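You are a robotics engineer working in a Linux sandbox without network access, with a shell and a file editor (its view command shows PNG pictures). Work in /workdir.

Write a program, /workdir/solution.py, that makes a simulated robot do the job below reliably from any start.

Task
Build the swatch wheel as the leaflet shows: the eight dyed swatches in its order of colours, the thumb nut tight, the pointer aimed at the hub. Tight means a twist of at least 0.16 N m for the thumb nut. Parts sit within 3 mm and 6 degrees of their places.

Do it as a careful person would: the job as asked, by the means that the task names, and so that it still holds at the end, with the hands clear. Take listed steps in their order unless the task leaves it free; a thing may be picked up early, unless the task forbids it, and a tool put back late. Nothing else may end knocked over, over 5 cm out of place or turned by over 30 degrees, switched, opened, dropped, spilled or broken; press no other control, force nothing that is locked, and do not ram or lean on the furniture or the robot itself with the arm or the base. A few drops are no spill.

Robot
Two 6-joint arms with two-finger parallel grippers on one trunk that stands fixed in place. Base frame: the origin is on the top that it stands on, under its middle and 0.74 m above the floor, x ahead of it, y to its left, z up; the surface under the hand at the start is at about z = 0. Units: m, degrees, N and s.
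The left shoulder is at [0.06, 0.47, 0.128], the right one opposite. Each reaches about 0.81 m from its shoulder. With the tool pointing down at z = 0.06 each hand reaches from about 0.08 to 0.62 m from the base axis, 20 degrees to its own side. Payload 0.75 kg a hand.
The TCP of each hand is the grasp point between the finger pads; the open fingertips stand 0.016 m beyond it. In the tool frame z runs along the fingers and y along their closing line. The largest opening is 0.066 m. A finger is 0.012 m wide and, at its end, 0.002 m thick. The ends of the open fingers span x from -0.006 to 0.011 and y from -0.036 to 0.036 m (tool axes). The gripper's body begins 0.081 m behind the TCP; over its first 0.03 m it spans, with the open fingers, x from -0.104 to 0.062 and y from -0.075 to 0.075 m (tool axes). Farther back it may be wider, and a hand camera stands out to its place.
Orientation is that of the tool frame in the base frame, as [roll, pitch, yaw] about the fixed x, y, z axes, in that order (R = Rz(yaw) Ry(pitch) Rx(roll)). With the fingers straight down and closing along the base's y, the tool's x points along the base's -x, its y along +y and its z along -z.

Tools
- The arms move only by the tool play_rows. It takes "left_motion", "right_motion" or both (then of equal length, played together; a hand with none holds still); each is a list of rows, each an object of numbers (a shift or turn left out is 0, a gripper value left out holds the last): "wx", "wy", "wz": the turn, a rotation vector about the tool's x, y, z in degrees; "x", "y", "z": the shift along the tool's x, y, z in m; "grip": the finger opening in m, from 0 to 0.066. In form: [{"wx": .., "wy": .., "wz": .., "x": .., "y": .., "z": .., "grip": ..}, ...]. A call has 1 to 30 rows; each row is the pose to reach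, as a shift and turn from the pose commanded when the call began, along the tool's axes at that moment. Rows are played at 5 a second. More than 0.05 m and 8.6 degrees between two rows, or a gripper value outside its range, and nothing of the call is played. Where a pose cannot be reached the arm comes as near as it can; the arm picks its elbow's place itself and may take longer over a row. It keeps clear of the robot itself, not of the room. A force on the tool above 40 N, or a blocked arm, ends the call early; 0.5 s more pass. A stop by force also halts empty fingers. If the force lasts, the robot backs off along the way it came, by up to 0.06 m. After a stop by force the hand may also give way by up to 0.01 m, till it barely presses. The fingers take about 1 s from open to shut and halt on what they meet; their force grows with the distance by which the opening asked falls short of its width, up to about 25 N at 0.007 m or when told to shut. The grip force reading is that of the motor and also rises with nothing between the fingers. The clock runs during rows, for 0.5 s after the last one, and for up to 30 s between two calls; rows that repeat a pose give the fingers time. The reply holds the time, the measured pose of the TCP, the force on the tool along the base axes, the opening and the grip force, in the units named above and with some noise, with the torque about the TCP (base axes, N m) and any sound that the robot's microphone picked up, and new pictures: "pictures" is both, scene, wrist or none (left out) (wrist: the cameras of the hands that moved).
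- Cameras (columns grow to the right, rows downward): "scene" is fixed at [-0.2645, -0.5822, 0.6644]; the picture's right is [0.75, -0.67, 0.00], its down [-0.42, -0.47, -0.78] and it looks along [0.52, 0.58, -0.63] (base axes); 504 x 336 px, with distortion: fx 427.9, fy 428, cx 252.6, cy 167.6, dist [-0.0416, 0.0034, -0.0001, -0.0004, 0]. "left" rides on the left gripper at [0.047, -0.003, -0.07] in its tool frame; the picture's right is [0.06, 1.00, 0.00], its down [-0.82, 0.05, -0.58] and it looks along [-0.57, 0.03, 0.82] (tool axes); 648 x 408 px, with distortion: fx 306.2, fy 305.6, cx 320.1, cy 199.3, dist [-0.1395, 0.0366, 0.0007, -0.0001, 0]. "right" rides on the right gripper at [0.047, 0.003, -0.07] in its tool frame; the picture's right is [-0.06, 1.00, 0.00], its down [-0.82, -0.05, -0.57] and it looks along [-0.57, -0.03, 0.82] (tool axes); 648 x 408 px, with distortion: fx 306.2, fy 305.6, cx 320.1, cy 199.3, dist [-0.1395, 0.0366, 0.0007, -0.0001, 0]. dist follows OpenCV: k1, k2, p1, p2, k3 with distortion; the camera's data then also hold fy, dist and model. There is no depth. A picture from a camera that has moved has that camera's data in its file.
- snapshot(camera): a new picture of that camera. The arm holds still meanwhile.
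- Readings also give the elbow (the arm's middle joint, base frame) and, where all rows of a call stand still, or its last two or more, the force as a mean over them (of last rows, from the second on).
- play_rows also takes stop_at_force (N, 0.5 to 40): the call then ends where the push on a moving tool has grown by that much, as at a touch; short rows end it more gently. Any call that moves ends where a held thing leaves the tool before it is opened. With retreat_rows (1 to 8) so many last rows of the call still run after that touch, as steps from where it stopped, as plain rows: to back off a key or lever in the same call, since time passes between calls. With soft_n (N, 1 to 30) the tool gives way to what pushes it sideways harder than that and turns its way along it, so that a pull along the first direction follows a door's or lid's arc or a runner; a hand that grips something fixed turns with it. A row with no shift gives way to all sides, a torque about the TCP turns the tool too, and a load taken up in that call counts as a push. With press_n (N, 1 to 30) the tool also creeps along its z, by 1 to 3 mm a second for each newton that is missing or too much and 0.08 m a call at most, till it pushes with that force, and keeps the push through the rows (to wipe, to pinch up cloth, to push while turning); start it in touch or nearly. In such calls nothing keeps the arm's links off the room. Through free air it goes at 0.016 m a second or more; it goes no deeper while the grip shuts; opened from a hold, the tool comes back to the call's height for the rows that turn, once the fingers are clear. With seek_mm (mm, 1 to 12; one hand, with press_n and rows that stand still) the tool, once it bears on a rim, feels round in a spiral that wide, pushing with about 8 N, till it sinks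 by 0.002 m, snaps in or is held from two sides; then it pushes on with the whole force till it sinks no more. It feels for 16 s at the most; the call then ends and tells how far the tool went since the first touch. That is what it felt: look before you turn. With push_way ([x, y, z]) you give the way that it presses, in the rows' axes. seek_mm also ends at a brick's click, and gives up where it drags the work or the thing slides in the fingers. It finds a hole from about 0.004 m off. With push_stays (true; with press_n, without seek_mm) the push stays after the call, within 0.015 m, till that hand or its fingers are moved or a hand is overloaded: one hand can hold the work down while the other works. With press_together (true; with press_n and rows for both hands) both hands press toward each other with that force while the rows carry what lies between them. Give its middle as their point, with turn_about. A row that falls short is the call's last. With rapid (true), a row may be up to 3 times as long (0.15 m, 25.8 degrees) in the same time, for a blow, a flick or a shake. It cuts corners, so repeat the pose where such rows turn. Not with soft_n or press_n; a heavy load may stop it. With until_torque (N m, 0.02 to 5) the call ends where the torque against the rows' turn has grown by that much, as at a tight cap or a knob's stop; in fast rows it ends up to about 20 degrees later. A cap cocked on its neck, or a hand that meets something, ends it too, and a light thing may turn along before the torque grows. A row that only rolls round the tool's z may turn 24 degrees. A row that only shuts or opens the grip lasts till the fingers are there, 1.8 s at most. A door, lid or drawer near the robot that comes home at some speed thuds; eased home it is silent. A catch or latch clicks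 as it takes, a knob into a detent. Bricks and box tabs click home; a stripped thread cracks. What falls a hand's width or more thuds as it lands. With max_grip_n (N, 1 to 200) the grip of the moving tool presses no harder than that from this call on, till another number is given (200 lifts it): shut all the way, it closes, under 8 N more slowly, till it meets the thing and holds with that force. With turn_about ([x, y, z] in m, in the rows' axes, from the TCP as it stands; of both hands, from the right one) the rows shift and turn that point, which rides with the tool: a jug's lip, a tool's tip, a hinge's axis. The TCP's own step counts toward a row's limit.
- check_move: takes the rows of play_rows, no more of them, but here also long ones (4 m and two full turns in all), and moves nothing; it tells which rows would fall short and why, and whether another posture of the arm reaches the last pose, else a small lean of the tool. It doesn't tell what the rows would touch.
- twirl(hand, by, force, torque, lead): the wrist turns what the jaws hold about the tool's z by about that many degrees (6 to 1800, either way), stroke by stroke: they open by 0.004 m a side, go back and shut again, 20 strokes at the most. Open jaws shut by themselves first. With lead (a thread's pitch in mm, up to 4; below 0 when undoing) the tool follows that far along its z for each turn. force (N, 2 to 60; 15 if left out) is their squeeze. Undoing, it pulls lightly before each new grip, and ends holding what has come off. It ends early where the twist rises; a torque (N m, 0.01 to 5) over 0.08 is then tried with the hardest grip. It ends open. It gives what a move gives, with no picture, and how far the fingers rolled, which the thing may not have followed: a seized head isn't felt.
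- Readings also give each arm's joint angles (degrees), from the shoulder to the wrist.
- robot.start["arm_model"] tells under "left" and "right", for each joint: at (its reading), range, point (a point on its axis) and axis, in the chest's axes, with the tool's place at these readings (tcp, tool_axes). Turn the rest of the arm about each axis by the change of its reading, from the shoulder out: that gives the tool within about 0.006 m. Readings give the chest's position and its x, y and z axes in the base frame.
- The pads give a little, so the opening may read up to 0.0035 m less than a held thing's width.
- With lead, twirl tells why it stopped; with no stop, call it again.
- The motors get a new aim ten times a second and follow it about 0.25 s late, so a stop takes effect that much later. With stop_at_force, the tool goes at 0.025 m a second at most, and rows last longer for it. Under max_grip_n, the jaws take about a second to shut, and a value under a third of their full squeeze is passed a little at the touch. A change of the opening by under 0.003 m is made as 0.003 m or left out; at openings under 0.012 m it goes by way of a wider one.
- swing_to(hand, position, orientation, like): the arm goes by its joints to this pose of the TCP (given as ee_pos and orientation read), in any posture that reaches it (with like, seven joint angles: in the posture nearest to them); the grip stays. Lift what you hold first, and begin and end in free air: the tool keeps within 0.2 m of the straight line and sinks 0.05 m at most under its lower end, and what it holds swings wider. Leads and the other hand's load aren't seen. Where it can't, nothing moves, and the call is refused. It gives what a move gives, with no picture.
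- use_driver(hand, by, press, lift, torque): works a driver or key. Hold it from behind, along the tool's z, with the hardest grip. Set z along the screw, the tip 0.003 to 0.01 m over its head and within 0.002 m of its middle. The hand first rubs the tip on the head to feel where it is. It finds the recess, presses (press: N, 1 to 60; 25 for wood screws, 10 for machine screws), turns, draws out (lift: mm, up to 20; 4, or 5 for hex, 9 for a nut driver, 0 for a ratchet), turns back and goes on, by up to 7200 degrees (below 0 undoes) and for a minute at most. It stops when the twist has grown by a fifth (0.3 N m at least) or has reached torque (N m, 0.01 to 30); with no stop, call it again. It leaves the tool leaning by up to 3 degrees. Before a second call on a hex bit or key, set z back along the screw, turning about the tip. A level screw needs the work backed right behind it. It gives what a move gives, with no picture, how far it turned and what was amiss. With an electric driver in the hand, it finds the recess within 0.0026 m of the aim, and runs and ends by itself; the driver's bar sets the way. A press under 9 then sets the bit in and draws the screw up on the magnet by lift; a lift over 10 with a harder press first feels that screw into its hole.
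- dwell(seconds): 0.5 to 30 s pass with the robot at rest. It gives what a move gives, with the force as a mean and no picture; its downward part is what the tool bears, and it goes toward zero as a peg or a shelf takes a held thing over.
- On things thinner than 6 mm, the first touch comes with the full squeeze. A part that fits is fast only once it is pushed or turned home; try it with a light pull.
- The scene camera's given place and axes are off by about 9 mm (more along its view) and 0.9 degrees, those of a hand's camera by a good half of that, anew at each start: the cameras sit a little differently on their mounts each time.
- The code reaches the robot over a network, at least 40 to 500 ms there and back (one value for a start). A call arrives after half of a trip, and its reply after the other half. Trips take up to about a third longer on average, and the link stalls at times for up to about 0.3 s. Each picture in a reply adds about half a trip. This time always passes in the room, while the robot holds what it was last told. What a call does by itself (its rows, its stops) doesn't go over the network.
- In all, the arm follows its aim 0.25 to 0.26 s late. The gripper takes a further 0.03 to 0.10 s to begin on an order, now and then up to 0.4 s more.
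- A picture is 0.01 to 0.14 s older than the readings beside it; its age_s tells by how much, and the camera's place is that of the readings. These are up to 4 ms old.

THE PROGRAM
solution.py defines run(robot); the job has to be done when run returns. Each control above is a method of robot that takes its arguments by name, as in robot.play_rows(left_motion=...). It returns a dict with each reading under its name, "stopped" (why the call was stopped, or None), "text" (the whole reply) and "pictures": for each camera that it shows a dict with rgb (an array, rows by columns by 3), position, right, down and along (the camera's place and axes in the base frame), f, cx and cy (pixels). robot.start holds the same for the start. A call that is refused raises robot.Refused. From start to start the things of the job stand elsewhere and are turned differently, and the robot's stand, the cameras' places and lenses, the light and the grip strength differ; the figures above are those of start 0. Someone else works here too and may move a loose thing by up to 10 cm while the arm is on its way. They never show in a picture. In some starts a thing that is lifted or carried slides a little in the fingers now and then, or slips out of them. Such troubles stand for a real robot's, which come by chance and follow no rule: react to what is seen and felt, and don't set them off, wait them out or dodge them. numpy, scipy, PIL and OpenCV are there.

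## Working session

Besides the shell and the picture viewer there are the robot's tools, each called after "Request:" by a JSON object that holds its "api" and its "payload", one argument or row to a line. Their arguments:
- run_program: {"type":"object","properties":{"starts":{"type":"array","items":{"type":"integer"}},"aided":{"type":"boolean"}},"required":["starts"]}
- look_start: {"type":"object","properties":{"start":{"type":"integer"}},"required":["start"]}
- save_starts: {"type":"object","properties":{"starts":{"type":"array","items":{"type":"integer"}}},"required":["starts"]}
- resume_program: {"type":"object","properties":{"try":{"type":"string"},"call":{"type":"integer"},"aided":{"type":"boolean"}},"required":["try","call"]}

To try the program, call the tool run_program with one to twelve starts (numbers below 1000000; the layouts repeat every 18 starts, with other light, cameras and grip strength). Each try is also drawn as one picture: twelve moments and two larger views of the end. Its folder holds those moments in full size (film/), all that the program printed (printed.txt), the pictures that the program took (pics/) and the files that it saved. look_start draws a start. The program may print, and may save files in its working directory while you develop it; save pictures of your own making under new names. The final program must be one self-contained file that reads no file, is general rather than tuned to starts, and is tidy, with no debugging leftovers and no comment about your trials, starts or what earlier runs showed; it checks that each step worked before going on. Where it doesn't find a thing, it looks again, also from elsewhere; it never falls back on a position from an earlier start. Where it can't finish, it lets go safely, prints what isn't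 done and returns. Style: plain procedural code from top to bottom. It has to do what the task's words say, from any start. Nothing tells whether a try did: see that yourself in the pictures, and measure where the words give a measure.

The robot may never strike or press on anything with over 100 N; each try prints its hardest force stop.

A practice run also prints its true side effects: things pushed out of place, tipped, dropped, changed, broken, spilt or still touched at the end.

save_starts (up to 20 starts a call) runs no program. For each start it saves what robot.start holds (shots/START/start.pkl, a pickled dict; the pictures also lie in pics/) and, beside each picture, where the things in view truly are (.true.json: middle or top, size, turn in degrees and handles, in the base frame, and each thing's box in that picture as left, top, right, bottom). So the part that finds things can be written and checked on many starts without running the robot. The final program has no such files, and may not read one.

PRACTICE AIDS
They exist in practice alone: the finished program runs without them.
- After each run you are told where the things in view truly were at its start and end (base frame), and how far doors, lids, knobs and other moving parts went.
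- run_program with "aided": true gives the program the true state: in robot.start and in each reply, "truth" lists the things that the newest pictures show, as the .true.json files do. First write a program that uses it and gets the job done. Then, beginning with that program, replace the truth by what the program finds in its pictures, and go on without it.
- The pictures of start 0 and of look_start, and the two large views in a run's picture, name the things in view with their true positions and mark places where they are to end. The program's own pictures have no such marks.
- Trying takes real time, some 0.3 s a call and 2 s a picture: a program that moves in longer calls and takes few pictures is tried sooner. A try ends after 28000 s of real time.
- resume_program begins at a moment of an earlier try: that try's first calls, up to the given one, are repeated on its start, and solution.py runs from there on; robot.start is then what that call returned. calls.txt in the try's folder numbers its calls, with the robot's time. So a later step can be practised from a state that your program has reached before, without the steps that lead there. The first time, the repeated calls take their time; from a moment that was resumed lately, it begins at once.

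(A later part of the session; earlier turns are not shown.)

```bash
cd /workdir && cat src/f_cal.py src/g_find.py src/h_survey.py
```

```text
# ---------------------------------------------------------------- calibration

# How far off the joints' readings, the arm's foot and the camera's seat on the hand may be.
ARM_DOUBT = np.r_[np.array([0.4, 0.4, 0.4, 1.5, 1.5, 1.5]) * DEG, [0.003] * 3, [0.35 * DEG] * 3,
                  [0.005] * 3, [0.3 * DEG] * 3]
SIGHTING_DOUBT = np.array([0.0002] * 3 + [0.15 * DEG] * 3)


def find_mount(arm, views):
    """Finds how the camera sits on the hand from where the dark fingers stand in its pictures."""
    views = [dict(view, camera=arm['mount'], blinds=[]) for view in views]
    fingers = [(view, FINGER[side], pose((0, side * view['gap'] / 2, 0))) for view in views for side in FINGER]
    shifts = cuboid(*[np.arange(-13.5, 14, 1.5) * 0.001] * 3)
    score = 0
    for view, shape, T in fingers:
        edges = visible_edges(view, shape, T, [])[::2]
        normal, light = edge_pixels(view, edges, T)[1], view['soft'].max(2)
        at = project(view, carry(inv(arm['mount']), carry(T, edges[:, :3]) - shifts[:, None]))
        score += np.clip(sample(light, at + 4 * normal) - sample(light, at - 4 * normal), -40, 40).sum(1)
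    step = np.r_[shifts[score.argmax()], 0, 0, 0]
    for reach in (10, 8, 6, 4, 3, 2, 2):
        weight = np.diag(ARM_DOUBT[12:] ** -2)
        pull = weight @ step
        for view, shape, T in fingers:
            view['camera'] = nudge(arm['mount'], step)
            edges = visible_edges(view, shape, T, [])
            pixels, normal, contrast = match_edges(view, edges, T, reach)
            error, slope = edge_errors(view, edges[:, :3], T, pixels, normal)
            slope = -slope @ lever(view['camera'], T)
            weighed = slope.T * np.minimum(contrast / 25, 1) / (1 + (4 * error / reach) ** 2)
            weight, pull = weight + weighed @ slope, pull + weighed @ error
        step = step - np.linalg.solve(weight, pull)
    arm['error'][12:], arm['mount found'] = step, (step, weight)


def lever(origin, T):
    """Turns a nudge of origin into the nudge of a pose T that rides with it."""
    A = np.eye(6)
    A[:3, 3:] = np.cross(np.eye(3), T[:3, 3] - origin[:3, 3]).T
    return A


def record(view, name, found):
    """Keeps a fitted part with its view, in the camera's axes."""
    B = np.kron(np.eye(2), view['camera'][:3, :3])
    spread = np.linalg.inv(B.T @ found['weight'] @ B + np.eye(6)) * 2 + np.diag(SIGHTING_DOUBT ** 2)
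    view['seen'][name] = (inv(view['camera']) @ found['pose'], np.linalg.inv(spread))


def adjust(job, views):
    """Solves for the errors of both arms and the poses of the parts that agree best with all sightings."""
    names = sorted({name for view in views for name in view['seen']})
    arms = {hand: 18 * i + np.arange(18) for i, hand in enumerate(HANDS)}
    parts = {name: 36 + 6 * i + np.arange(6) for i, name in enumerate(names)}
    for loose in (1e4, 300, 30, 10, 10):
        terms = []
        for hand in HANDS:
            error, (mount, weight) = job[hand]['error'], job[hand]['mount found']
            terms.append((arms[hand][:12], np.eye(12), np.diag(ARM_DOUBT[:12] ** -2), error[:12]))
            terms.append((arms[hand][12:], np.eye(6), weight, error[12:] - mount))
        for name in names:
            T = job['at'][name]
            error = np.r_[T[2, 3] - BOARD, np.cross(UP, T[:3, 2])[:2]]
            weight = np.diag(np.array([0.0002, 0.1 * DEG, 0.1 * DEG]) ** -2) * (name == 'stand' or name in job['level'])
            terms.append((parts[name], np.eye(6)[2:5], weight, error))
            terms.append((parts[name], np.eye(6), np.eye(6), np.zeros(6)))
        for view in views:
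            arm = job[view['hand']]
            camera = aim_view(arm, view)['camera']
            moved = [aim_view(dict(arm, error=arm['error'] + step), dict(view))['camera'] for step in np.eye(18) * 1e-5]
            slope = np.array([offset(other, camera) for other in moved]).T / 1e-5
            B = np.kron(np.eye(2), camera[:3, :3])
            for name, (local, weight) in view['seen'].items():
                T, weight = camera @ local, B @ weight @ B.T
                spin = yaw_of(inv(T) @ job['at'][name])
                error = offset(T @ flat(0, 0, 0, spin * (abs(spin) > 15 * DEG)), job['at'][name])
                terms.append((np.r_[arms[view['hand']], parts[name]], np.c_[lever(camera, T) @ slope, -np.eye(6)],
                              weight / (1 + error @ weight @ error / (6 * loose)), error))
        H, g = np.zeros((36 + 6 * len(names),) * 2), np.zeros(36 + 6 * len(names))
        for where, slope, weight, error in terms:
            H[np.ix_(where, where)] += slope.T @ weight @ slope
            g[where] += slope.T @ weight @ error
        step = -np.linalg.solve(H, g)
        for hand in HANDS:
            job[hand]['error'] += step[arms[hand]]
        for name in names:
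            job['at'][name] = nudge(job['at'][name], step[parts[name]])
    for view in views:
        aim_view(job[view['hand']], view)


# ---------------------------------------------------------------- finding the parts

# Ranges of hue (degrees), saturation and brightness, each taken against the grey of the board.
COLOUR = {'stand': (-180, 180, 0, 0.2, -2, -0.18), 'spacer': (-180, 180, 0, 0.25, -2, -0.28),
          'collar': (-180, 180, 0, 0.2, 0.18, 2), 'board': (-180, 180, 0, 0.1, -0.2, 0.2),
          'cover': (-14, 4, 0.25, 0.65, -2, -0.15), 'wheel': (-3, 16, 0.2, 0.55, -0.3, 2),
          'nut': (12, 36, 0.22, 2, -2, 2), 'pointer': (2, 36, 0.47, 2, -2, 2),
          'green': (50, 100, 0.3, 2, -2, 2), 'yellow': (17, 40, 0.3, 2, -0.4, 2), 'orange': (-4, 14, 0.45, 2, -0.5, 2),
          'red': (-40, -14, 0.5, 2, -2, 2), 'pink': (-80, -45, 0.22, 2, -2, 2), 'purple': (-135, -88, 0.3, 2, -2, 2),
          'blue': (-195, -150, 0.3, 2, -2, 2), 'teal': (125, 162, 0.35, 2, -2, 2)}
# A point of each shape where its colour shows, and the turn that brings the shape back onto itself.
MARK = {'stand': (0, 0, 0.016), 'collar': (0.012, 0, 0.02), 'wheel': (0.05, 0, 0.007), 'swatch': (0, 0, 0.017),
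        'cover': (0.012, 0, 0.017), 'spacer': (0.007, 0, 0.009), 'nut': (0.01, 0, 0.016), 'pointer': (-0.015, 0, 0.066)}
PERIOD = {'stand': 360, 'wheel': 45, 'swatch': 360, 'pointer': 360}
BEAK_DOWN = np.arctan2(0.065, 0.028)
LEAFLET = {'solids': [hull(np.r_[cuboid((0.165, 0.5), (-0.26, 0.3), (0,)), cuboid((0.305, 0.5), (-0.26, 0.3), (0.28,))])]}
SLAB = {'solids': [hull(cuboid((-0.148, 0.148), (-0.428, 0.428), (0, BOARD - 0.004)))]}
NEAR = np.array([0.003] * 3 + [3 * DEG] * 3)
LEVEL = np.array([0.004, 0.004, 0.0004, 0.3 * DEG, 0.3 * DEG, 8 * DEG])
LOOSE = np.array([0.006] * 3 + [12 * DEG] * 3)


def pixels_of(view, points):
    return project(view, carry(inv(view['camera']), points))


def others_than(job, *names):
    return [(SLAB, job['board'])] + [(SHAPE[kind_of(name)], T) for name, T in job['at'].items() if name not in names]


def study(job, view):
    """Adds to a view which pixels the fingers leave free, its colours, and its edges in eight directions."""
    if 'free' in view:
        return
    rows, columns = view['rgb'].shape[:2]
    grid = np.stack(np.meshgrid(np.arange(1.5, columns, 4), np.arange(1.5, rows, 4)), -1)
    free = in_sight(view, view['camera'][:3, 3] + 0.2 * rays(view, grid), []).reshape(grid.shape[:2])
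    view['free'] = cv2.resize(cv2.erode(free.astype(np.uint8), np.ones((3, 3))), (columns, rows)).astype(bool)
    arm = job[view['hand']]
    spots = carry(job['board'], cuboid(np.arange(-0.09, 0.1, 0.01), np.arange(-0.37, 0.38, 0.01), (BOARD,)))
    spots = spots[in_sight(view, spots, others_than(job)) & (norm(spots - view['camera'][:3, 3]) < 0.5)]
    if len(spots) > 60 or 'grey' not in arm:
        colours = sample(view['soft'], pixels_of(view, spots)[:, None])[:, 0]
        tinge = np.ptp(colours, axis=1) / colours.mean(1)
        arm['grey'] = np.percentile(colours[tinge <= np.percentile(tinge, 60)], 60, axis=0)
    red, green, blue = np.log((view['soft'] + 15) / (arm['grey'] + 15)).astype(np.float32).transpose(2, 0, 1)
    warm, leafy = (red - blue) / 2 ** 0.5, (2 * green - red - blue) / 6 ** 0.5
    view['tint'] = np.array([np.arctan2(leafy, warm) / DEG, np.hypot(warm, leafy), (red + green + blue) / 3], np.float16)
    smooth = cv2.GaussianBlur(view['soft'], (0, 0), 1.0)
    across, down = cv2.Sobel(smooth, -1, 1, 0) / 8, cv2.Sobel(smooth, -1, 0, 1) / 8
    slopes = np.array([norm(across * np.cos(a) + down * np.sin(a)) for a in np.arange(8) * np.pi / 8], np.float32)
    slopes = np.maximum(slopes - np.roll(slopes, 4, 0), 0) * view['free']
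    slopes = [cv2.GaussianBlur(cv2.dilate(s / (s + 4), np.ones((3, 3))), (0, 0), 1.0) for s in slopes]
    view['slopes'] = np.array([255 * s + 0.5 for s in slopes], np.uint8)


def coloured(view, name):
    hue, saturation, light = view['tint'].astype(np.float32)
    h0, h1, s0, s1, l0, l1 = COLOUR[name]
    return view['free'] & ((hue - h0) % 360 <= h1 - h0) & (saturation >= s0) & (saturation < s1) & (light > l0) & (light < l1)


def find_board(job, views):
    """Lays the board's outline where it has most grey within it and most wood round it."""
    cell = 0.0025
    field = np.stack(np.meshgrid(np.arange(0, 0.7, cell), np.arange(-0.7, 0.7, cell), [BOARD], indexing='ij'), -1)[:, :, 0]
    votes = np.zeros(field.shape[:2])
    for view in views:
        study(job, view)
        local = carry(inv(view['camera']), field)
        pixels = project(view, local)
        vote = sample(coloured(view, 'board').astype(np.float32) - coloured(view, 'wheel'), pixels)
        votes += vote * (inside(view, pixels) & (local[..., 2] > 0.05) & (norm(local) < 0.55))
    span = np.stack(np.meshgrid(np.arange(-100, 101), np.arange(-200, 201), [0], indexing='ij'), -1)[:, :, 0] * cell
    best = -np.inf
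    for yaw in np.arange(-10, 10.1, 0.5) * DEG:
        depth = on_board({'board': flat(0, 0, 0, yaw)}, span)
        score = cv2.filter2D(np.clip(votes, -1, 1), -1, np.sign(depth) * (depth > -0.02), borderType=cv2.BORDER_CONSTANT)
        if score.max() > best:
            best, job['board'] = score.max(), flat(*field.reshape(-1, 3)[score.argmax(), :2], 0, yaw)


def faces_of(kind):
    """A pose for each face on which a shape may rest on a level top at z = 0."""
    turns = [(0, 0, 0)] + [(np.pi / 2, 0, 0), (-np.pi / 2, 0, 0), (0, np.pi / 2, 0), (0, -BEAK_DOWN, 0)] * (kind == 'pointer')
    return [pose(-(SHAPE[kind]['corners'] @ turn(vector)[2]).min() * UP, turn(vector)) for vector in turns]


def resting_ways(kind):
    yaws = np.arange(0, PERIOD.get(kind, 1), 5 if kind == 'wheel' else 10) * DEG
    return [flat(0, 0, 0, yaw) @ face for face in faces_of(kind) for yaw in yaws]


def resting_face(name, T):
    return min(faces_of(kind_of(name)), key=lambda face: tilt_of(T @ inv(face)))


def levelled(job, name, T):
    """The pose flat on the board or the table that is next to T, or None."""
    corners, face = SHAPE[kind_of(name)]['corners'], resting_face(name, T)
    middle = carry(T, corners.mean(0))
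    level = flat(0, 0, ground(job, middle), yaw_of(T @ inv(face))) @ face
    shift = middle - carry(level, corners.mean(0))
    return flat(*shift[:2], 0) @ level if abs(shift[2]) < 0.008 else None


def best_place(view, shape, places, way):
    """The one among the places where the edges of a shape, turned that way, show best; with a score."""
    middle = pose(np.median(places, 0)) @ way
    edges = visible_edges(dict(view, blinds=[], margin=-300), shape, middle, [])
    if len(edges) < 12:
        return 0.0, middle
    edges = edges[::1 + len(edges) // 90]
    normal = edge_pixels(view, edges, middle)[1]
    direction = np.round(np.arctan2(normal[:, 1], normal[:, 0]) / (np.pi / 8)).astype(int) % 8
    pixels = pixels_of(view, places[:, None] + carry(way, edges[:, :3])).round().astype(int)
    x, y = np.clip(pixels, 0, np.array(view['free'].shape[::-1]) - 1).transpose(2, 0, 1)
    score = view['slopes'][direction, y, x].sum(1) / 255 / (view['free'][y, x].sum(1) + 0.3 * len(edges))
    return score.max(), pose(places[score.argmax()]) @ way


def seek(job, view, name, heights=None):
    """Looks for a part anywhere in a view; gives the best fit, or None."""
    study(job, view)
    kind, eye = kind_of(name), view['camera'][:3, 3]
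    shape, others = SHAPE[kind], others_than(job, name)
    mask = coloured(view, name)
    if kind == 'stand':
        mask = cv2.GaussianBlur(mask + 0.6 * ~view['free'], (0, 0), 25) > 0.75
    _, labels, boxes, _ = cv2.connectedComponentsWithStats(mask.astype(np.uint8))
    guesses, patches = [], 0
    for label in 1 + np.argsort(-boxes[1:, 4])[:25]:
        stride = 1 + np.searchsorted((150, 2500, 20000), boxes[label, 4])
        pixels = np.argwhere(labels[::stride, ::stride] == label)[:, ::-1] * stride
        if len(pixels) < 8 or patches == 4:
            break
        spots = on_level(view, pixels, max(heights) + 0.005 if heights else BOARD)
        near = (norm(spots - eye) < 0.5) & (on_board(job, spots) > (-0.03 if kind in ('stand', 'wheel') else -0.2))
        near[near] = in_sight(view, spots[near], others + [(LEAFLET, job['board'])])
        if near.sum() < max(8, 0.1 * len(pixels)):
            continue
        patches += 1
        for way in resting_ways(kind):
            mark = carry(way, MARK[kind])
            for height in heights or (BOARD, TABLE):
                places = on_level(view, pixels[near], height + mark[2]) - mark
                inward = on_board(job, carry(way, (0, 0, 0.03)) + places)
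                places = places if heights else places[inward > -0.02 if height == BOARD else inward < 0.01]
                if len(places):
                    guesses.append(best_place(view, shape, places, way))
    guesses.sort(key=lambda guess: -guess[0])
    fits = [fit([view], shape, T, LOOSE if heights else LEVEL, others, (6, 4, 3, 2)) for score, T in guesses[:6] if score > 0.15]
    if fits and max(map(merit, fits)) < 0.7 and kind != 'pointer':
        fits += [fit([view], shape, T, LOOSE, others, (8, 6, 5, 4, 3, 2, 2)) for _, T in guesses[:3]]
    return max(fits, key=merit, default=None)


def merit(found):
    return found['share'] * found['count'] / (found['count'] + 20)


def close_to(views, T):
    return [view for view in views if norm(T[:3, 3] - view['camera'][:3, 3]) < 0.45]


def refit(job, views, name, T, doubt=NEAR, reaches=(10, 7, 5, 3, 2)):
    """Fits a part in views, starting from about where it is."""
    return fit(close_to(views, T), SHAPE[kind_of(name)], T, doubt, others_than(job, name), reaches)


def brass_at_beak(job, view, T):
    """How many brass-coloured pixels a view has where it would show the beak of a pointer at T."""
    study(job, view)
    beak = cuboid(np.arange(-0.032, -0.009, 0.001), np.arange(-0.006, 0.0061, 0.001), (SHAPE['pointer']['height'],))
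    beak = carry(T, beak[np.abs(beak[:, 1]) < 0.3 * (beak[:, 0] + 0.035)])
    post = {'solids': SHAPE['pointer']['solids'][:1]}
    seen = in_sight(view, beak, others_than(job, 'pointer') + [(post, T)])
    x, y = np.unique(pixels_of(view, beak[seen]).round().astype(int), axis=0).T
    return int(cv2.dilate(coloured(view, 'pointer').astype(np.uint8), np.ones((2, 2)))[y, x].sum())


def beak_shown(job, views, T):
    """A lying pointer's post looks alike from four sides and both ends: gives the turn that has its beak on brass."""
    ends = (T, T @ pose(SHAPE['pointer']['height'] * UP, turn((np.pi, 0, 0))))
    turns = [end @ flat(0, 0, 0, k * np.pi / 2) for end in ends for k in range(4)]
    brass = np.array([sum(brass_at_beak(job, view, P) for view in close_to(views, T)) for P in turns])
    return turns[brass.argmax()] if brass.max() > 1.5 * brass[0] + 8 else T


def locate(job, views, name, T, doubt=NEAR):
    """Fits a loose part, as lying flat unless it clearly doesn't."""
    found = refit(job, views, name, T, doubt)
    level = levelled(job, name, found['pose'])
    if level is None:
        return found
    lying = refit(job, views, name, level, LEVEL, (6, 4, 3, 2))
    depth = on_board(job, carry(lying['pose'], SHAPE[kind_of(name)]['corners'].mean(0)))
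    return lying if lying['share'] > found['share'] - (0.15 if abs(depth) > 0.015 else 0.03) else found


def find(job, views, name, heights=None):
    """Looks for a part in views and keeps the pose that most of them bear out; tells whether there is one."""
    best = 12
    for view in views:
        found = seek(job, view, name, heights)
        if found is None or found['share'] < 0.55:
            continue
        T = locate(job, views, name, found['pose'], LOOSE)['pose']
        if name == 'pointer' and tilt_of(T) > 45 * DEG:
            T = locate(job, views, name, beak_shown(job, views, T))['pose']
        fits = [refit(job, [other], name, T, NEAR / 3, (4, 3, 2)) for other in views]
        support = sum((each['share'] - 0.5) * min(each['count'], 100) for each in fits)
        if support > best:
            best, job['at'][name] = support, T
        if best > 70:
            break
    return best > 12


# ---------------------------------------------------------------- the first look round

# For each hand: the wrist's roll and the distance of its looks at the stand; a spot, a roll and a distance for the rest.
STAND_LOOKS = {'left': [(100, 0.26), (-110, 0.26), (155, 0.24)], 'right': [(80, 0.28), (-80, 0.28)]}
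FIELD_LOOKS = {'left': [((0.3, 0.42), 20, 0.34), ((0.28, 0.36), -120, 0.3), ((0.18, 0.17), -60, 0.32),
                        ((0.44, 0.1), 40, 0.3), ((0.22, 0.04), -30, 0.32)],
               'right': [((0.22, -0.13), 30, 0.32), ((0.44, -0.14), -40, 0.32), ((0.22, -0.34), -120, 0.32),
                         ((0.44, -0.36), 110, 0.32), ((0.34, -0.24), 155, 0.3), ((0.45, -0.38), -10, 0.3)]}


class Trouble(Exception):
    """A step that cannot be done."""


def sight_stand(job, view):
    """Seeks the stand in a view of an arm whose errors are not yet known."""
    found = seek(job, view, 'stand', heights=(BOARD - 0.018, BOARD, BOARD + 0.018))
    if found is None or found['share'] < 0.55 or found['count'] < 120:
        return False
    record(view, 'stand', found)
    if found['weight'][5, 5] > job.get('stand turn', 0):
        job['at']['stand'], job['stand turn'] = found['pose'], found['weight'][5, 5]
    return True


def tour(job, arm):
    """Takes an arm round the stand and its half of the field; gives the pictures."""
    views = []
    for shift in (0, 0.12, -0.12, 0.24, -0.24):
        middle = job['at'].get('stand', job['board'])[:3, 3] + (0, shift, 0.02)
        view = look_at(job, arm, middle, 0, 0.3)
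        if view is None:
            continue
        if 'mount found' not in arm:
            arm['finger views'] = []
            for opening in (0.036, 0.014):
                set_grip(job, arm, opening)
                arm['finger views'].append(look(job, arm))
            find_mount(arm, [view] + arm['finger views'])
        views.append(aim_view(arm, view))
        if sight_stand(job, view):
            break
    else:
        raise Trouble('the stand is not in sight')
    for roll, distance in STAND_LOOKS[arm['hand']]:
        view = look_at(job, arm, job['at']['stand'][:3, 3] + 0.02 * UP, roll * DEG, distance)
        if view is not None:
            sight_stand(job, view)
            views.append(view)
    views += [look_at(job, arm, (*spot, 0.02), roll * DEG, distance) for spot, roll, distance in FIELD_LOOKS[arm['hand']]]
    return [view for view in views if view is not None]


def calibrate(job, views):
    """Finds the arms' errors, the board and the parts from the pictures of both tours."""
    for hand in HANDS:
        find_mount(job[hand], job[hand].pop('finger views') + [view for view in views if view['hand'] == hand])
    adjust(job, views)
    find_board(job, views)
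    for names in (PARTS[2:-3], [], PARTS[1:]):
        for name in names:
            if name not in job['at']:
                find(job, sorted(views, key=lambda view: (view['hand'] == 'left') == (name in POCKET or name == 'pointer')), name)
        for view in views:
            view['seen'] = {}
            for name, T in job['at'].items():
                found = refit(job, [view], name, T, NEAR / 2, (7, 4, 3, 2))
                if found['share'] > 0.55 and found['count'] > 30 and name != 'pointer':
                    record(view, name, found)
        job['level'] = {name for name, T in job['at'].items() if tilt_of(T) < 3 * DEG and abs(T[2, 3] - BOARD) < 0.003}
        adjust(job, views)
    find_board(job, views)
    for name, T in job['at'].items():
        job['at'][name] = locate(job, views, name, T)['pose']


def survey(job):
    for hand in HANDS:
        swing(job, job[hand], raised(job[hand], np.clip(job[hand]['q'], JOINT_LOW, JOINT_HIGH), 0.24))
    calibrate(job, [view for hand in HANDS for view in tour(job, job[hand])])
    job['last seen'] = {name: job['board'][:3, 3] for name in PARTS if name not in job['at']}
```

```bash
cd /workdir && cat src/i_plan.py dev.py xfull.py
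```

```text
# ---------------------------------------------------------------- choosing grips

# Width of each part between the fingers, and how high over its underside their tips are set.
GRIP = {'collar': (0.040, 0.004), 'wheel': (0.0316, 0.010), 'swatch': (0.054, 0.0082), 'cover': (0.0354, 0.007),
        'spacer': (0.022, 0.0018), 'nut': (0.0318, 0.004), 'pointer': (0.014, 0.044)}
ROUND = ('collar', 'cover', 'spacer', 'nut')
# How far the fingers may lean against a part's axis when it goes into its place; the nut is turned about their line.
STEEPEST = {'nut': 0, 'wheel': 10, 'swatch': 20, 'pointer': 30}
PAD = np.array([0.0005, 0.0, FINGERTIP - 0.005])
HOVER, PUSH, NARROW = 0.04, 0.045, 0.013


def opening_for(name, spare=0.016):
    return min(GRIP[kind_of(name)][0] + spare, OPEN)


def entry_of(name):
    """How high over its place a part begins to fit."""
    return {'swatch': 0.007, 'pointer': 0.0256 - SEAT['pointer']}.get(kind_of(name)) or AXLE_TOP - SEAT[name]


def hover_over(name):
    return max(entry_of(name) + 0.014, 0.028)


def grip_pose(name, azimuth, lean):
    """The tool's pose in the axes of a part that it grips."""
    axes = downward(azimuth, lean)
    height = GRIP[kind_of(name)][1] + 0.005 * np.cos(lean) + 0.007 * abs(np.sin(lean))
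    return pose(height * UP - axes @ PAD, axes)


def grips(name, steepest):
    azimuths = {'swatch': (90, 270), 'pointer': (0, 180)}.get(kind_of(name), range(0, 360, 15))
    leans = np.arange(-steepest, steepest + 1, 10)
    found = [grip_pose(name, azimuth * DEG, lean * DEG) for azimuth in azimuths for lean in leans]
    if name == 'pointer':
        # Held across, it has a finger under its blade, which needs room.
        found += [pose(-0.021 * UP) @ grip_pose(name, azimuth * DEG, lean * DEG) for azimuth in (90, 270) for lean in leans[abs(leans) >= 50]]
    return found


def all_grips(name):
    return grips(name, 110 if name == 'pointer' else 50)


def tips_clear(job, T, opening):
    """Whether the fingertips stay over the ground with the tool at T."""
    tips = carry(T, cuboid((-0.006, 0.011), (-opening / 2 - 0.002, 0, opening / 2 + 0.002), (FINGERTIP,)))
    return (tips[:, 2] - ground(job, tips)).min() > 0.001


def over_ground(job, P, G, opening, least):
    """The grip, raised as far as the fingertips need to clear the ground; or None."""
    lifted = (pose(rise * P[2, :3]) @ G for rise in np.arange(least, 0.0071, 0.001))
    return next((G for G in lifted if tips_clear(job, P @ G, opening)), None)


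def strain(job, arm, T, rise, opening, points):
    """What it costs an arm to have its tool at T and come there from that far above; infinite where it can't."""
    q = joints_for(arm, T)
    spare = min(slack(q), slack(joints_for(arm, pose(rise * UP) @ T)))
    if spare < 1.5 * DEG:
        return np.inf
    room = clearance(job, T, opening, points)
    if room < 0.0008:
        return np.inf
    # An arm that is nearly straight holds its height badly.
    lean, stretch = (np.pi - tilt_of(T)) / (15 * DEG), max(58 * DEG - q[2], 0) / (14 * DEG)
    return 0.002 / room + 2 * DEG / spare + lean ** 2 + stretch ** 2 + 0.03 * abs(q[5])


def spins(name, goal):
    """The poses in which a part may be put in place of this one."""
    step = 45 if name == 'wheel' else 15 if name in ROUND else 360
    return [goal @ flat(0, 0, 0, spin * DEG) for spin in range(0, 360, step)]


def best_goal(job, arm, name, G, goals, points):
    """Among (pose, rise, cost), the cheapest place to take a part to in this grip: gives its cost and pose."""
    return min(((cost + strain(job, arm, P @ G, rise, opening_for(name, 0.008), points), P)
                for goal, rise, cost in goals for P in spins(name, goal)), key=lambda option: option[0])


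def picks(job, name, P, options):
    """The ways to grip a part at P, as (cost, arm, grip), the cheapest first; one that has been tried costs more."""
    points, opening, ways = obstacles(job, name), opening_for(name), []
    options = [G for G in options if (P @ G)[2, 2] < -0.55]
    if name == 'pointer' and tilt_of(P) < 30 * DEG:
        options = [G for G in options if abs(G[1, 1]) > 0.9]
    for least in (0, 0.004):
        for G in (over_ground(job, P, G, opening, least) for G in options):
            if G is not None:
                tried = sum(norm(offset(P @ G, T) / np.repeat((0.01, 8 * DEG), 3)) < 1 for T in job['tried'])
                ways += [(tried + strain(job, job[hand], P @ G, HOVER, opening, points), job[hand], G) for hand in HANDS]
        ways = [way for way in ways if way[0] < np.inf]
        if ways:
            break
    return sorted(ways, key=lambda way: way[0])


def plan(job, name, ways, goals):
    """The cheapest move (cost, arm, grip, goal) from one of the ways to grip a part to one of the goals, or None."""
    points, known, best = obstacles(job, name), {}, (np.inf,)
    for cost, arm, G in ways:
        if cost >= best[0] or not goals:
            break
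        key = (arm['hand'], *G[2, :3].round(3)) if name in ROUND else len(known)
        if key not in known:
            known[key] = best_goal(job, arm, name, G, goals, points)
        if cost + known[key][0] < best[0]:
            best = (cost + known[key][0], arm, G, known[key][1])
    return best if len(best) > 1 else None


def last_move(job, name, P, goal):
    """The move that takes a part from P into its place."""
    options = grips(name, STEEPEST.get(kind_of(name), 40))
    return plan(job, name, picks(job, name, P, options), [(goal, hover_over(name), 0)])


def free_spots(job, name):
    """Level spots with room to set a part down, well away from one that goes before it; the nearest to it first."""
    radius = SHAPE[kind_of(name)]['radius']
    spots, points = cuboid(np.arange(0.16, 0.47, 0.02), np.arange(-0.4, 0.41, 0.02), (0,)), obstacles(job, name)
    room = np.array([norm((points - spot)[:, :2]).min() for spot in spots])
    room = np.minimum(room, norm((spots - job['at']['stand'][:3, 3])[:, :2]) - SHAPE['wheel']['radius'])
    spots = spots[(room > radius + (0.04 if name == 'pointer' else 0.022)) & (np.abs(on_board(job, spots)) > radius + 0.01)]
    first = next(iter(loose_parts(job)), name)
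    if first != name:
        spots = spots[norm((spots - job['at'][first][:3, 3])[:, :2]) > 0.15]
    chosen = []
    for spot in spots[np.argsort(norm(spots - job['at'][name][:3, 3]))]:
        if all(norm(spot - other) > 0.05 for other in chosen):
            chosen.append(spot)
    return [spot + ground(job, spot) * UP for spot in chosen]


def layings(name, spot, face):
    return [flat(*spot, yaw * DEG) @ face for yaw in range(0, PERIOD.get(kind_of(name), 1), 30)]


def move_aside(job, name, face, options, onward):
    """The move that sets a part down on a face, at a spot from which onward(pose) knows a cheap way on."""
    ways, goals = picks(job, name, job['at'][name], options), []
    for spot in free_spots(job, name) * bool(ways):
        move = plan(job, name, ways, [(P, HOVER, then[0]) for P in layings(name, spot, face) for then in [onward(P)] if then])
        goals += [move] * bool(move)
        if len(goals) == 4:
            break
    return min(goals, key=lambda move: move[0], default=None)


def staging_move(job, name, later, goal):
    """The move to a free spot from which a part can reach its goal later, or at least be gripped better."""
    move = move_aside(job, name, np.eye(4), grips(name, 50), lambda P: last_move(later, name, P, goal))
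    return move or move_aside(job, name, resting_face(name, job['at'][name]), all_grips(name),
                              lambda P: next(iter(picks(later, name, P, grips(name, 50))), None))


def pushes(job, name):
    """Yields the ways (cost, arm, first and last pose of the tool) to push a part to where it can be gripped."""
    P, points = job['at'][name], obstacles(job, name)
    own = carry(P, SHAPE[kind_of(name)]['rough'])
    middle = own.mean(0) * (1, 1, 0)
    for angle in np.arange(0, 360, 30) * DEG:
        way = heading(angle)
        shift = PUSH * way
        room = min(norm((points[:, None] - own[::4] - share * shift)[..., :2]).min() for share in (0.5, 1))
        onward = picks(job, name, pose(shift) @ P, all_grips(name))
        if not onward or room < 0.005 or ground(job, middle + shift) > ground(job, middle):
            continue
        behind = middle - (((middle - own) @ way).max() + 0.014) * way
        swept = carry(flat(*behind, angle), cuboid(np.linspace(-0.012, PUSH + 0.02, 5), (-0.01, 0.01), (0,)))
        tip = behind + (ground(job, swept).max() + 0.004) * UP
        for axes in (downward(angle + side, lean * DEG) for side in (0, np.pi) for lean in (-20, 0, 20)):
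            first = pose(tip - FINGERTIP * axes[:, 2], axes)
            last = pose(shift + 0.008 * way) @ first
            for arm in (job[hand] for hand in HANDS):
                cost = strain(job, arm, first, HOVER, NARROW, np.r_[points, own]) + strain(job, arm, last, HOVER, NARROW, points)
                if cost < np.inf:
                    yield cost + onward[0][0], arm, first, last


import pickle, time, traceback, sys, os
class Tap:
    def __init__(s, r):
        s.r=r; s.Refused=r.Refused; s.start=r.start; s.log=[]; s.n=0; s.rec('start',{},r.start); s.truth={}; s.tr(r.start)
    def tr(s,q):
        for t in q.get('truth') or []: s.truth[t['name'].replace(' swatch','').replace('wheel stand','stand').replace('pointer post','pointer').split()[-1]]=t
    def rec(s,name,kw,r):
        q=dict(r); q['call']=(name,kw); q['pictures']={c:dict(p,rgb=cv2.imencode('.png',p['rgb'])[1]) for c,p in (r.get('pictures') or {}).items()}; s.log.append(q)
    def __getattr__(s,name):
        def f(**kw):
            s.n+=1
            try: r=getattr(s.r,name)(**kw)
            except s.Refused as e:
                s.log.append(dict(call=(name,kw),refused=str(e),pictures={})); note('REFUSED',name,e); raise
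            s.rec(name,kw,r); s.tr(r)
            extra=[l for l in r['text'].split('\n') if not l.startswith(('left_','right_','chest ','time:','pictures','left joints allow','right joints allow','truth','taken'))]
            if extra or r.get('stopped'): note('  TEXT',name,r.get('stopped'),' | '.join(extra)[:500])
            return r
        return f
TAP=None; OUT=[]
def note(*a):
    with np.printoptions(precision=2,suppress=True,linewidth=200):
        OUT.append(f"[{TAP.n} {next((q['time'] for q in TAP.log[::-1] if 'time' in q),0):.0f}s] "+' '.join(f'{x:.2f}' if isinstance(x,float) else str(x) for x in a))
def mm(v): return np.asarray(v)*([1e3]*3+[57.3]*3)[:len(v)]
def truth_pose(name):
    t=TAP.truth[name]; a=t['yaw']*DEG; c=np.array(t['centre'])+heading(a)*{'stand':-0.032,'pointer':0.0145}.get(name,0)
    return flat(c[0],c[1],c[2]-t['size'][2]/2,a)
def say_truth(name):
    t=TAP.truth.get(name); note('   truth',name,t and (t['centre'],t['yaw'],t['tilt'],t['foot_top_z']),t and {k:v for k,v in t.items() if k not in('name','centre','size','yaw','tilt','foot_top_z','box')} or '')
def checkpoint(job,tag):
    pickle.dump({k:v for k,v in job.items() if k!='robot'},open(f'ck_{tag}.pkl','wb')); note('CHECKPOINT',tag,'call',TAP.n)
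def restore(robot,path):
    job=pickle.load(open(path,'rb')); job['robot']=robot; take_in(job,robot.start); return job
def dev_run(robot,body):
    global TAP
    [_watch(f) for f in ('see_held','see_base','seated','see_loose','see_socket','miss_parts')]; TAP=Tap(robot); OUT.clear(); t0=time.time(); c0=time.process_time()
    try: body(TAP)
    except Exception: note(traceback.format_exc()); print('EXC',traceback.format_exc().split('\n')[-2][:100])
    finally:
        note('real',time.time()-t0,'cpu',time.process_time()-c0)
        pickle.dump(CASES,open('cases.pkl','wb')); pickle.dump(TAP.log,open('log.pkl','wb')); open('notes.txt','w').write('\n'.join(OUT)+'\n')
CASES=[]
def _watch(fn):
    import copy
    f=globals()[fn]
    def g(job,*a):
        view=next(x for x in a if isinstance(x,dict) and 'rgb' in x)
        CASES.append((fn,TAP.n,copy.deepcopy({k:v for k,v in job.items() if k not in('robot','reply')}),view['hand'],[x for x in a if isinstance(x,str)]))
        return f(job,*a)
    globals()[fn]=g
_run=run
def run(robot): dev_run(robot,_run)
```

```bash
cd /workdir && cat pv.py && cat runs/029_start109/calls.txt | sed -n 50,125p | cut -c1-100 && grep -n -i -B3 -A8 "FORGET" runs/026_start100/notes.txt runs/028_start112/notes.txt | cut -c1-200 | head -70
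```

```text
# pv.py run start calls... : sheet of the pictures taken at these calls (or all after a call with +N)
import sys; from ld import *
L=load(int(sys.argv[1]),sys.argv[2]); a=sys.argv[3:]
sc=float(a.pop()[1:]) if a[-1][0]=='x' else 0.75
ids=[i for i,q in enumerate(L) if q['pictures'] and i>=int(a[0])] if a[0][0]=='+' else [int(x) for x in a]
ims=[(i,p['rgb']) for i in ids for p in L[i]['pictures'].values()][:12]
sheet([m for _,m in ims],'tmp/pv.png',min(len(ims),max(1,int(2000/(648*sc)))),sc,[i for i,_ in ims])
50 130.8 s play_rows
51 131.1 s snapshot
52 134.1 s play_rows
53 140.9 s play_rows
54 142.1 s play_rows
55 142.4 s snapshot
56 144.1 s play_rows
57 146.1 s play_rows
58 147.3 s play_rows
59 148.4 s play_rows
60 149.6 s play_rows
61 150.7 s play_rows
62 151.9 s play_rows
63 153.5 s play_rows
64 155.2 s play_rows
65 155.5 s snapshot
66 162.6 s play_rows
67 162.8 s snapshot
68 167.8 s play_rows
69 168.1 s snapshot
70 170.2 s play_rows
71 172.4 s play_rows
72 173.8 s play_rows
73 175.5 s play_rows
74 175.8 s snapshot
75 182.1 s play_rows
76 187.1 s play_rows
77 187.4 s snapshot
78 193.7 s play_rows
79 200.2 s play_rows
80 200.5 s snapshot
81 207.4 s play_rows
82 212.2 s play_rows
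83 212.5 s snapshot
84 218.8 s play_rows
85 225.3 s play_rows
86 225.6 s snapshot
87 232.6 s play_rows
88 237.3 s play_rows
89 237.6 s snapshot
90 243.7 s play_rows
91 249.9 s play_rows
92 250.2 s snapshot
93 256.9 s play_rows
94 261.7 s play_rows
95 262.0 s snapshot
96 267.9 s play_rows
97 274.1 s play_rows
98 274.4 s snapshot
99 280.7 s play_rows
100 285.5 s play_rows
101 285.8 s snapshot
102 291.9 s play_rows
103 298.5 s play_rows
104 298.8 s snapshot
105 305.6 s play_rows
106 310.4 s play_rows
107 310.6 s snapshot
108 316.7 s play_rows
109 323.5 s play_rows
110 323.8 s snapshot
111 330.7 s play_rows
112 335.5 s play_rows
113 335.7 s snapshot
114 341.5 s play_rows
115 347.7 s play_rows
116 348.0 s snapshot
runs/026_start100/notes.txt-142-[201 405s] set aside purple [ 260. -360.    9.]
runs/026_start100/notes.txt-143-[201 405s] pick purple right [ 33.81   1.11 144.69  30.3   66.64  25.91]
runs/026_start100/notes.txt-144-[204 414s]   loose purple 0.10966403 66 [ 0.2  -1.06  0.08 -0.06  0.03  0.96]
runs/026_start100/notes.txt:145:[204 414s]   FORGET purple
runs/026_start100/notes.txt-146-[204 414s] FAILED TRY purple
runs/026_start100/notes.txt-147-[206 418s] found purple None [  80.97 -225.03    0.02] 0.06
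runs/026_start100/notes.txt-148-[206 418s]    truth purple None 
runs/026_start100/notes.txt-149-[206 418s] pick purple right [ 84.84  -6.31 140.13   2.05  44.6  -78.44]
runs/026_start100/notes.txt-150-[208 423s]   loose purple 1.0 85 [-0.03  0.94 -0.11 -0.09 -0.19  0.14]
runs/026_start100/notes.txt-151-[209 425s]     lower [ 0.15  0.93 -0.62  0.03  0.06  0.11] [-0.5 -0.2  2.1]
runs/026_start100/notes.txt-152-[209 425s]     trim 0 [ 0.14  0.94 -0.62  0.03  0.06  0.11]
runs/026_start100/notes.txt-153-[210 427s]     lower [ 1.23  0.95  0.07  0.04 -0.3  -0.3 ] [0.8 1.2 2.4]
--
runs/026_start100/notes.txt-349-[455 857s]     trim 0 [ 0.5   0.11  0.98 -0.33 -0.47  0.19]
runs/026_start100/notes.txt-350-[456 858s]     lower [ 1.01 -0.03  0.38 -0.35 -0.34 -0.04] [ 0.5 -1.   4.6]
runs/026_start100/notes.txt-351-[459 861s]   loose pointer 0.40796396 103 [0.67 0.15 2.67 0.18 0.15 0.51]
runs/026_start100/notes.txt:352:[459 861s]   FORGET pointer
runs/026_start100/notes.txt-353-[459 861s]    truth pointer None 
runs/026_start100/notes.txt-354-[461 866s] found pointer None [ 360.44 -159.79   14.76] 75.56
runs/026_start100/notes.txt-355-[461 866s]    truth pointer None 
runs/026_start100/notes.txt-356-[461 866s] set aside pointer [ 400.   -120.     15.43]
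runs/026_start100/notes.txt-357-[461 866s] pick pointer right [ 54.39  23.94  93.8   -4.37  61.32 114.06]
runs/026_start100/notes.txt-358-[463 872s]   loose pointer 0.82241935 106 [ 0.87 -0.02 -2.22 -2.22 -3.46 -5.72]
runs/026_start100/notes.txt-359-[464 873s]     lower [ 1.13 -0.57 -0.1   0.2  -0.15 -0.02] [1.3 0.4 2.7]
runs/026_start100/notes.txt-360-[464 873s]     trim 0 [ 1.15 -0.54 -0.1   0.2  -0.15 -0.02]
--
runs/026_start100/notes.txt-385-[490 914s]     trim 0 [-1.    0.7  -0.4  -0.62  0.03  0.16]
runs/026_start100/notes.txt-386-[491 916s]     lower [-1.05  0.56 -0.26 -0.35  0.08  0.35] [1.  1.2 2.4]
runs/026_start100/notes.txt-387-[494 918s]   loose pointer 0.5205795 123 [ -1.66 -10.12   0.95  -0.14   0.19  -2.68]
runs/026_start100/notes.txt:388:[494 918s]   FORGET pointer
runs/026_start100/notes.txt-389-[494 918s]    truth pointer None 
runs/026_start100/notes.txt-390-[496 925s] found pointer None [ 396.65 -124.15    8.91] 0.08
runs/026_start100/notes.txt-391-[496 925s]    truth pointer None 
runs/026_start100/notes.txt-392-[496 925s] pick pointer right [  45.19   28.29   80.09    1.95   70.02 -122.37]
runs/026_start100/notes.txt-393-[498 931s]   loose pointer 0.9864865 74 [ 0.19 -0.16 -0.12  0.02  0.07  0.14]
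runs/026_start100/notes.txt-394-[499 932s]     lower [-0.25  0.75  1.29 -0.01 -0.22 -0.16] [1.2 1.1 1.9]
runs/026_start100/notes.txt-395-[499 932s]     trim 0 [-0.21  0.75  1.29 -0.01 -0.22 -0.16]
runs/026_start100/notes.txt-396-[500 934s]     lower [0.02 1.14 0.96 0.05 0.01 0.01] [-1.   0.2  2.7]
--
runs/028_start112/notes.txt-40-[95 242s] CHECKPOINT wheel call 95
runs/028_start112/notes.txt-41-[95 242s] pick green right [ 46.16 -19.85 151.67  -4.18  46.78  36.12]
runs/028_start112/notes.txt-42-[98 251s]   loose green 0.11785256 84 [-3.8   0.58 -5.7   0.54 12.56 -3.28]
runs/028_start112/notes.txt:43:[98 251s]   FORGET green
runs/028_start112/notes.txt-44-[98 251s] FAILED TRY green
runs/028_start112/notes.txt-45-[100 254s] found green None [ 133.25 -300.68   -7.2 ] 10.12
runs/028_start112/notes.txt-46-[100 254s]    truth green None 
runs/028_start112/notes.txt-47-[100 254s] pick green right [ 55.5  -17.53 152.38  12.84  45.03  11.84]
runs/028_start112/notes.txt-48-[102 258s]   loose green 1.0 84 [ -0.75  -6.12   7.54 -10.11   1.08   0.38]
runs/028_start112/notes.txt-49-[103 260s]     lower [ 0.8   1.6   1.11 -0.08 -0.32 -0.04] [-0.4 -2.8 -0.3]
runs/028_start112/notes.txt-50-[104 261s]     trim 1 [ 0.36  0.6   1.36 -0.55 -0.17  0.01]
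runs/028_start112/notes.txt-51-[105 262s]     lower [ 0.83  1.09 -0.3   0.03 -0.21  0.08] [-0.2  1.   2. ]
```

```bash
cd /workdir && python3 pv.py 29 109 23 26 29 35 x0.75 && python3 - <<'E'
from PIL import Image
print(Image.open('/workdir/tmp/pv.png').size)
E
```

```text
(1944, 306)
```

View /workdir/tmp/pv.png

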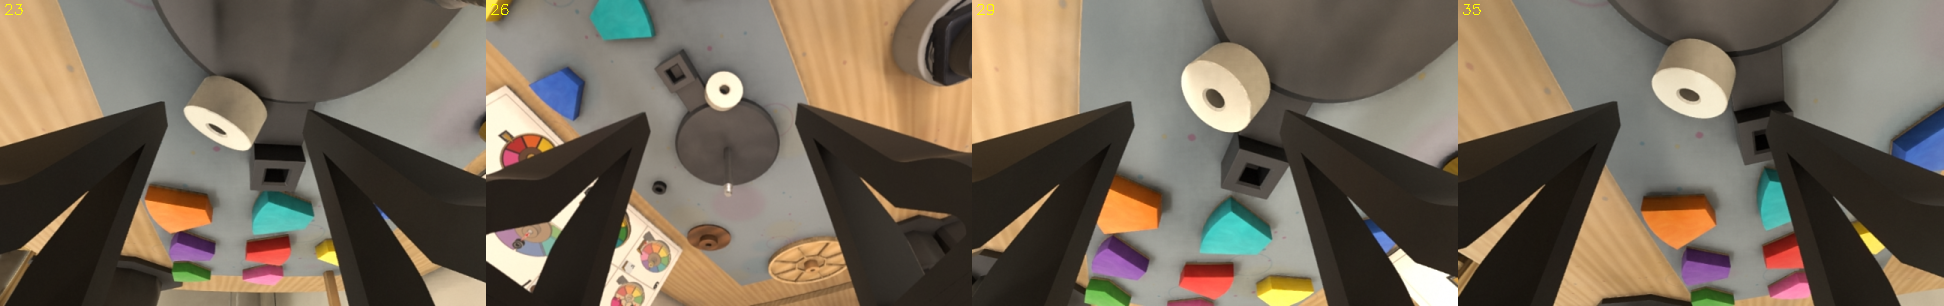

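```bash
cd /workdir && grep -n -B6 -A10 "LOST" runs/02[1-8]*/notes.txt | grep -v "trim\|lower\|truth" | sed 's#runs/##; s#/notes.txt##' | cut -c1-230 | head -120
```

```text
025_start24-23-[74 178s]   loose wheel 0.8114472 409 [-0.66  0.16 -0.58 -0.32 -0.29 -0.33]
025_start24-28-[79 185s]   TEXT play_rows stopped in row 5 (left hand): the held thing left the tool; the commanded pose is now the measured one stopped in row 5 (left hand): the held thing left the tool; the commanded pose is now
025_start24:29:[79 185s]   LOST wheel 0.00
025_start24-30-[79 185s]   FORGET wheel
025_start24-31-[80 187s] FAILED TRY wheel
025_start24-32-[83 190s] found wheel None [293.55 373.1    8.92] 0.01
025_start24-34-[83 190s] pick wheel left [-20.68  -6.   137.23  -1.72  50.67 -16.89]
025_start24-35-[85 194s]   loose wheel 0.85193837 394 [-0.05  0.22 -1.1   0.02 -0.17 -0.34]
--
025_start5-287-[362 709s]   loose nut 0.959596 99 [-0.06  0.24 -0.32 -0.03  0.09 -1.6 ]
025_start5-292-[370 721s]   TEXT play_rows stopped in row 5 (right hand): the held thing left the tool; the commanded pose is now the measured one stopped in row 5 (right hand): the held thing left the tool; the commanded pose is 
025_start5:293:[370 721s]   LOST nut 0.00
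025_start5-294-[370 721s]   FORGET nut
025_start5-295-[371 723s] FAILED TRY nut
025_start5-296-[379 743s] found nut None [454.1  -12.42  14.98] 41.06
025_start5-298-[379 743s] set aside nut [420. 200.   9.]
025_start5-299-[379 743s] pick nut left [-47.7   49.66  49.83 -10.63  65.52 160.94]
025_start5-300-[384 762s]   loose nut 0.9306931 101 [-0.38 -0.58 -2.17  0.7  -0.2   0.36]
--
026_start102-51-[101 232s]   loose green 0.7642573 76 [ 1.33 -1.2  -2.44 -6.98  0.71 -1.49]
026_start102-56-[107 241s]   TEXT play_rows stopped in row 5 (right hand): the held thing left the tool; the commanded pose is now the measured one stopped in row 5 (right hand): the held thing left the tool; the commanded pose is
026_start102:57:[107 241s]   LOST green 0.00
026_start102-58-[107 241s]   FORGET green
026_start102-59-[108 242s] FAILED TRY green
026_start102-60-[111 247s] found green None [ 191.96 -317.1     5.37] 9.07
026_start102-62-[111 247s] pick green right [ 58.4  -17.71 150.56 -10.98  42.98 123.73]
026_start102-63-[113 252s]   loose green 1.0 87 [ 0.06  1.29 -0.99  0.96 -1.05 -0.26]
--
027_start106-282-[378 798s]   held nut 0.737509 0.85120165 84 [-0.35  0.08 -0.3   0.21 -0.2   0.  ] gap 30.20
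027_start106-283-[378 798s] put nut 0.29 [-56.7   27.98  71.34   3.28  81.63   7.89]
027_start106-284-[379 801s]   TEXT play_rows stopped in row 7 (left hand): the held thing left the tool; the commanded pose is now the measured one stopped in row 7 (left hand): the held thing left the tool; the commanded pose is 
027_start106:285:[379 801s]   LOST nut 0.00
027_start106-286-[379 801s]   FORGET nut
027_start106-287-[380 803s] FAILED TRY nut
027_start106-288-[383 807s] found nut None [235.28 -25.81   9.02] 0.03
027_start106-290-[383 807s] pick nut left [-71.4   40.47  66.92   2.94  73.06  67.41]
027_start106-291-[385 812s]   loose nut 0.92512494 98 [ 0.18 -0.    0.18 -0.03  0.06  2.18]
--
027_start114-228-[296 565s]   held cover 0.13053483 0.09517753 110 [ 0.02 -0.06 -0.09 -0.13  0.01 -0.  ] gap 26.70
027_start114-229-[296 565s]   NOT SEEN IN HAND cover
027_start114-230-[296 565s] FAILED TRY cover
027_start114-231-[296 565s] PUT AWAY cover
027_start114-232-[296 565s] put cover 0.15 [-40.78  27.49  89.    -1.71  65.35  76.03]
027_start114-233-[297 567s]   TEXT play_rows stopped in row 1 (left hand): the held thing left the tool; the commanded pose is now the measured one stopped in row 1 (left hand): the held thing left the tool; the commanded pose is 
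027_start114:234:[297 567s]   LOST cover 0.00
027_start114-235-[297 567s]   FORGET cover
027_start114-236-[301 573s] found cover None [411.9  155.25   8.97] 0.20
027_start114-238-[301 573s] pick cover left [-40.25  29.47  85.63  -1.73  66.54  74.31]
027_start114-239-[303 578s]   loose cover 0.90973395 154 [ 0.39  0.58 -0.04  0.14  0.05  1.64]
027_start114-244-[309 585s]   held cover 0.6379721 0.67507905 135 [-0.01  0.04 -0.23  0.21  0.34  0.01] gap 34.80
```

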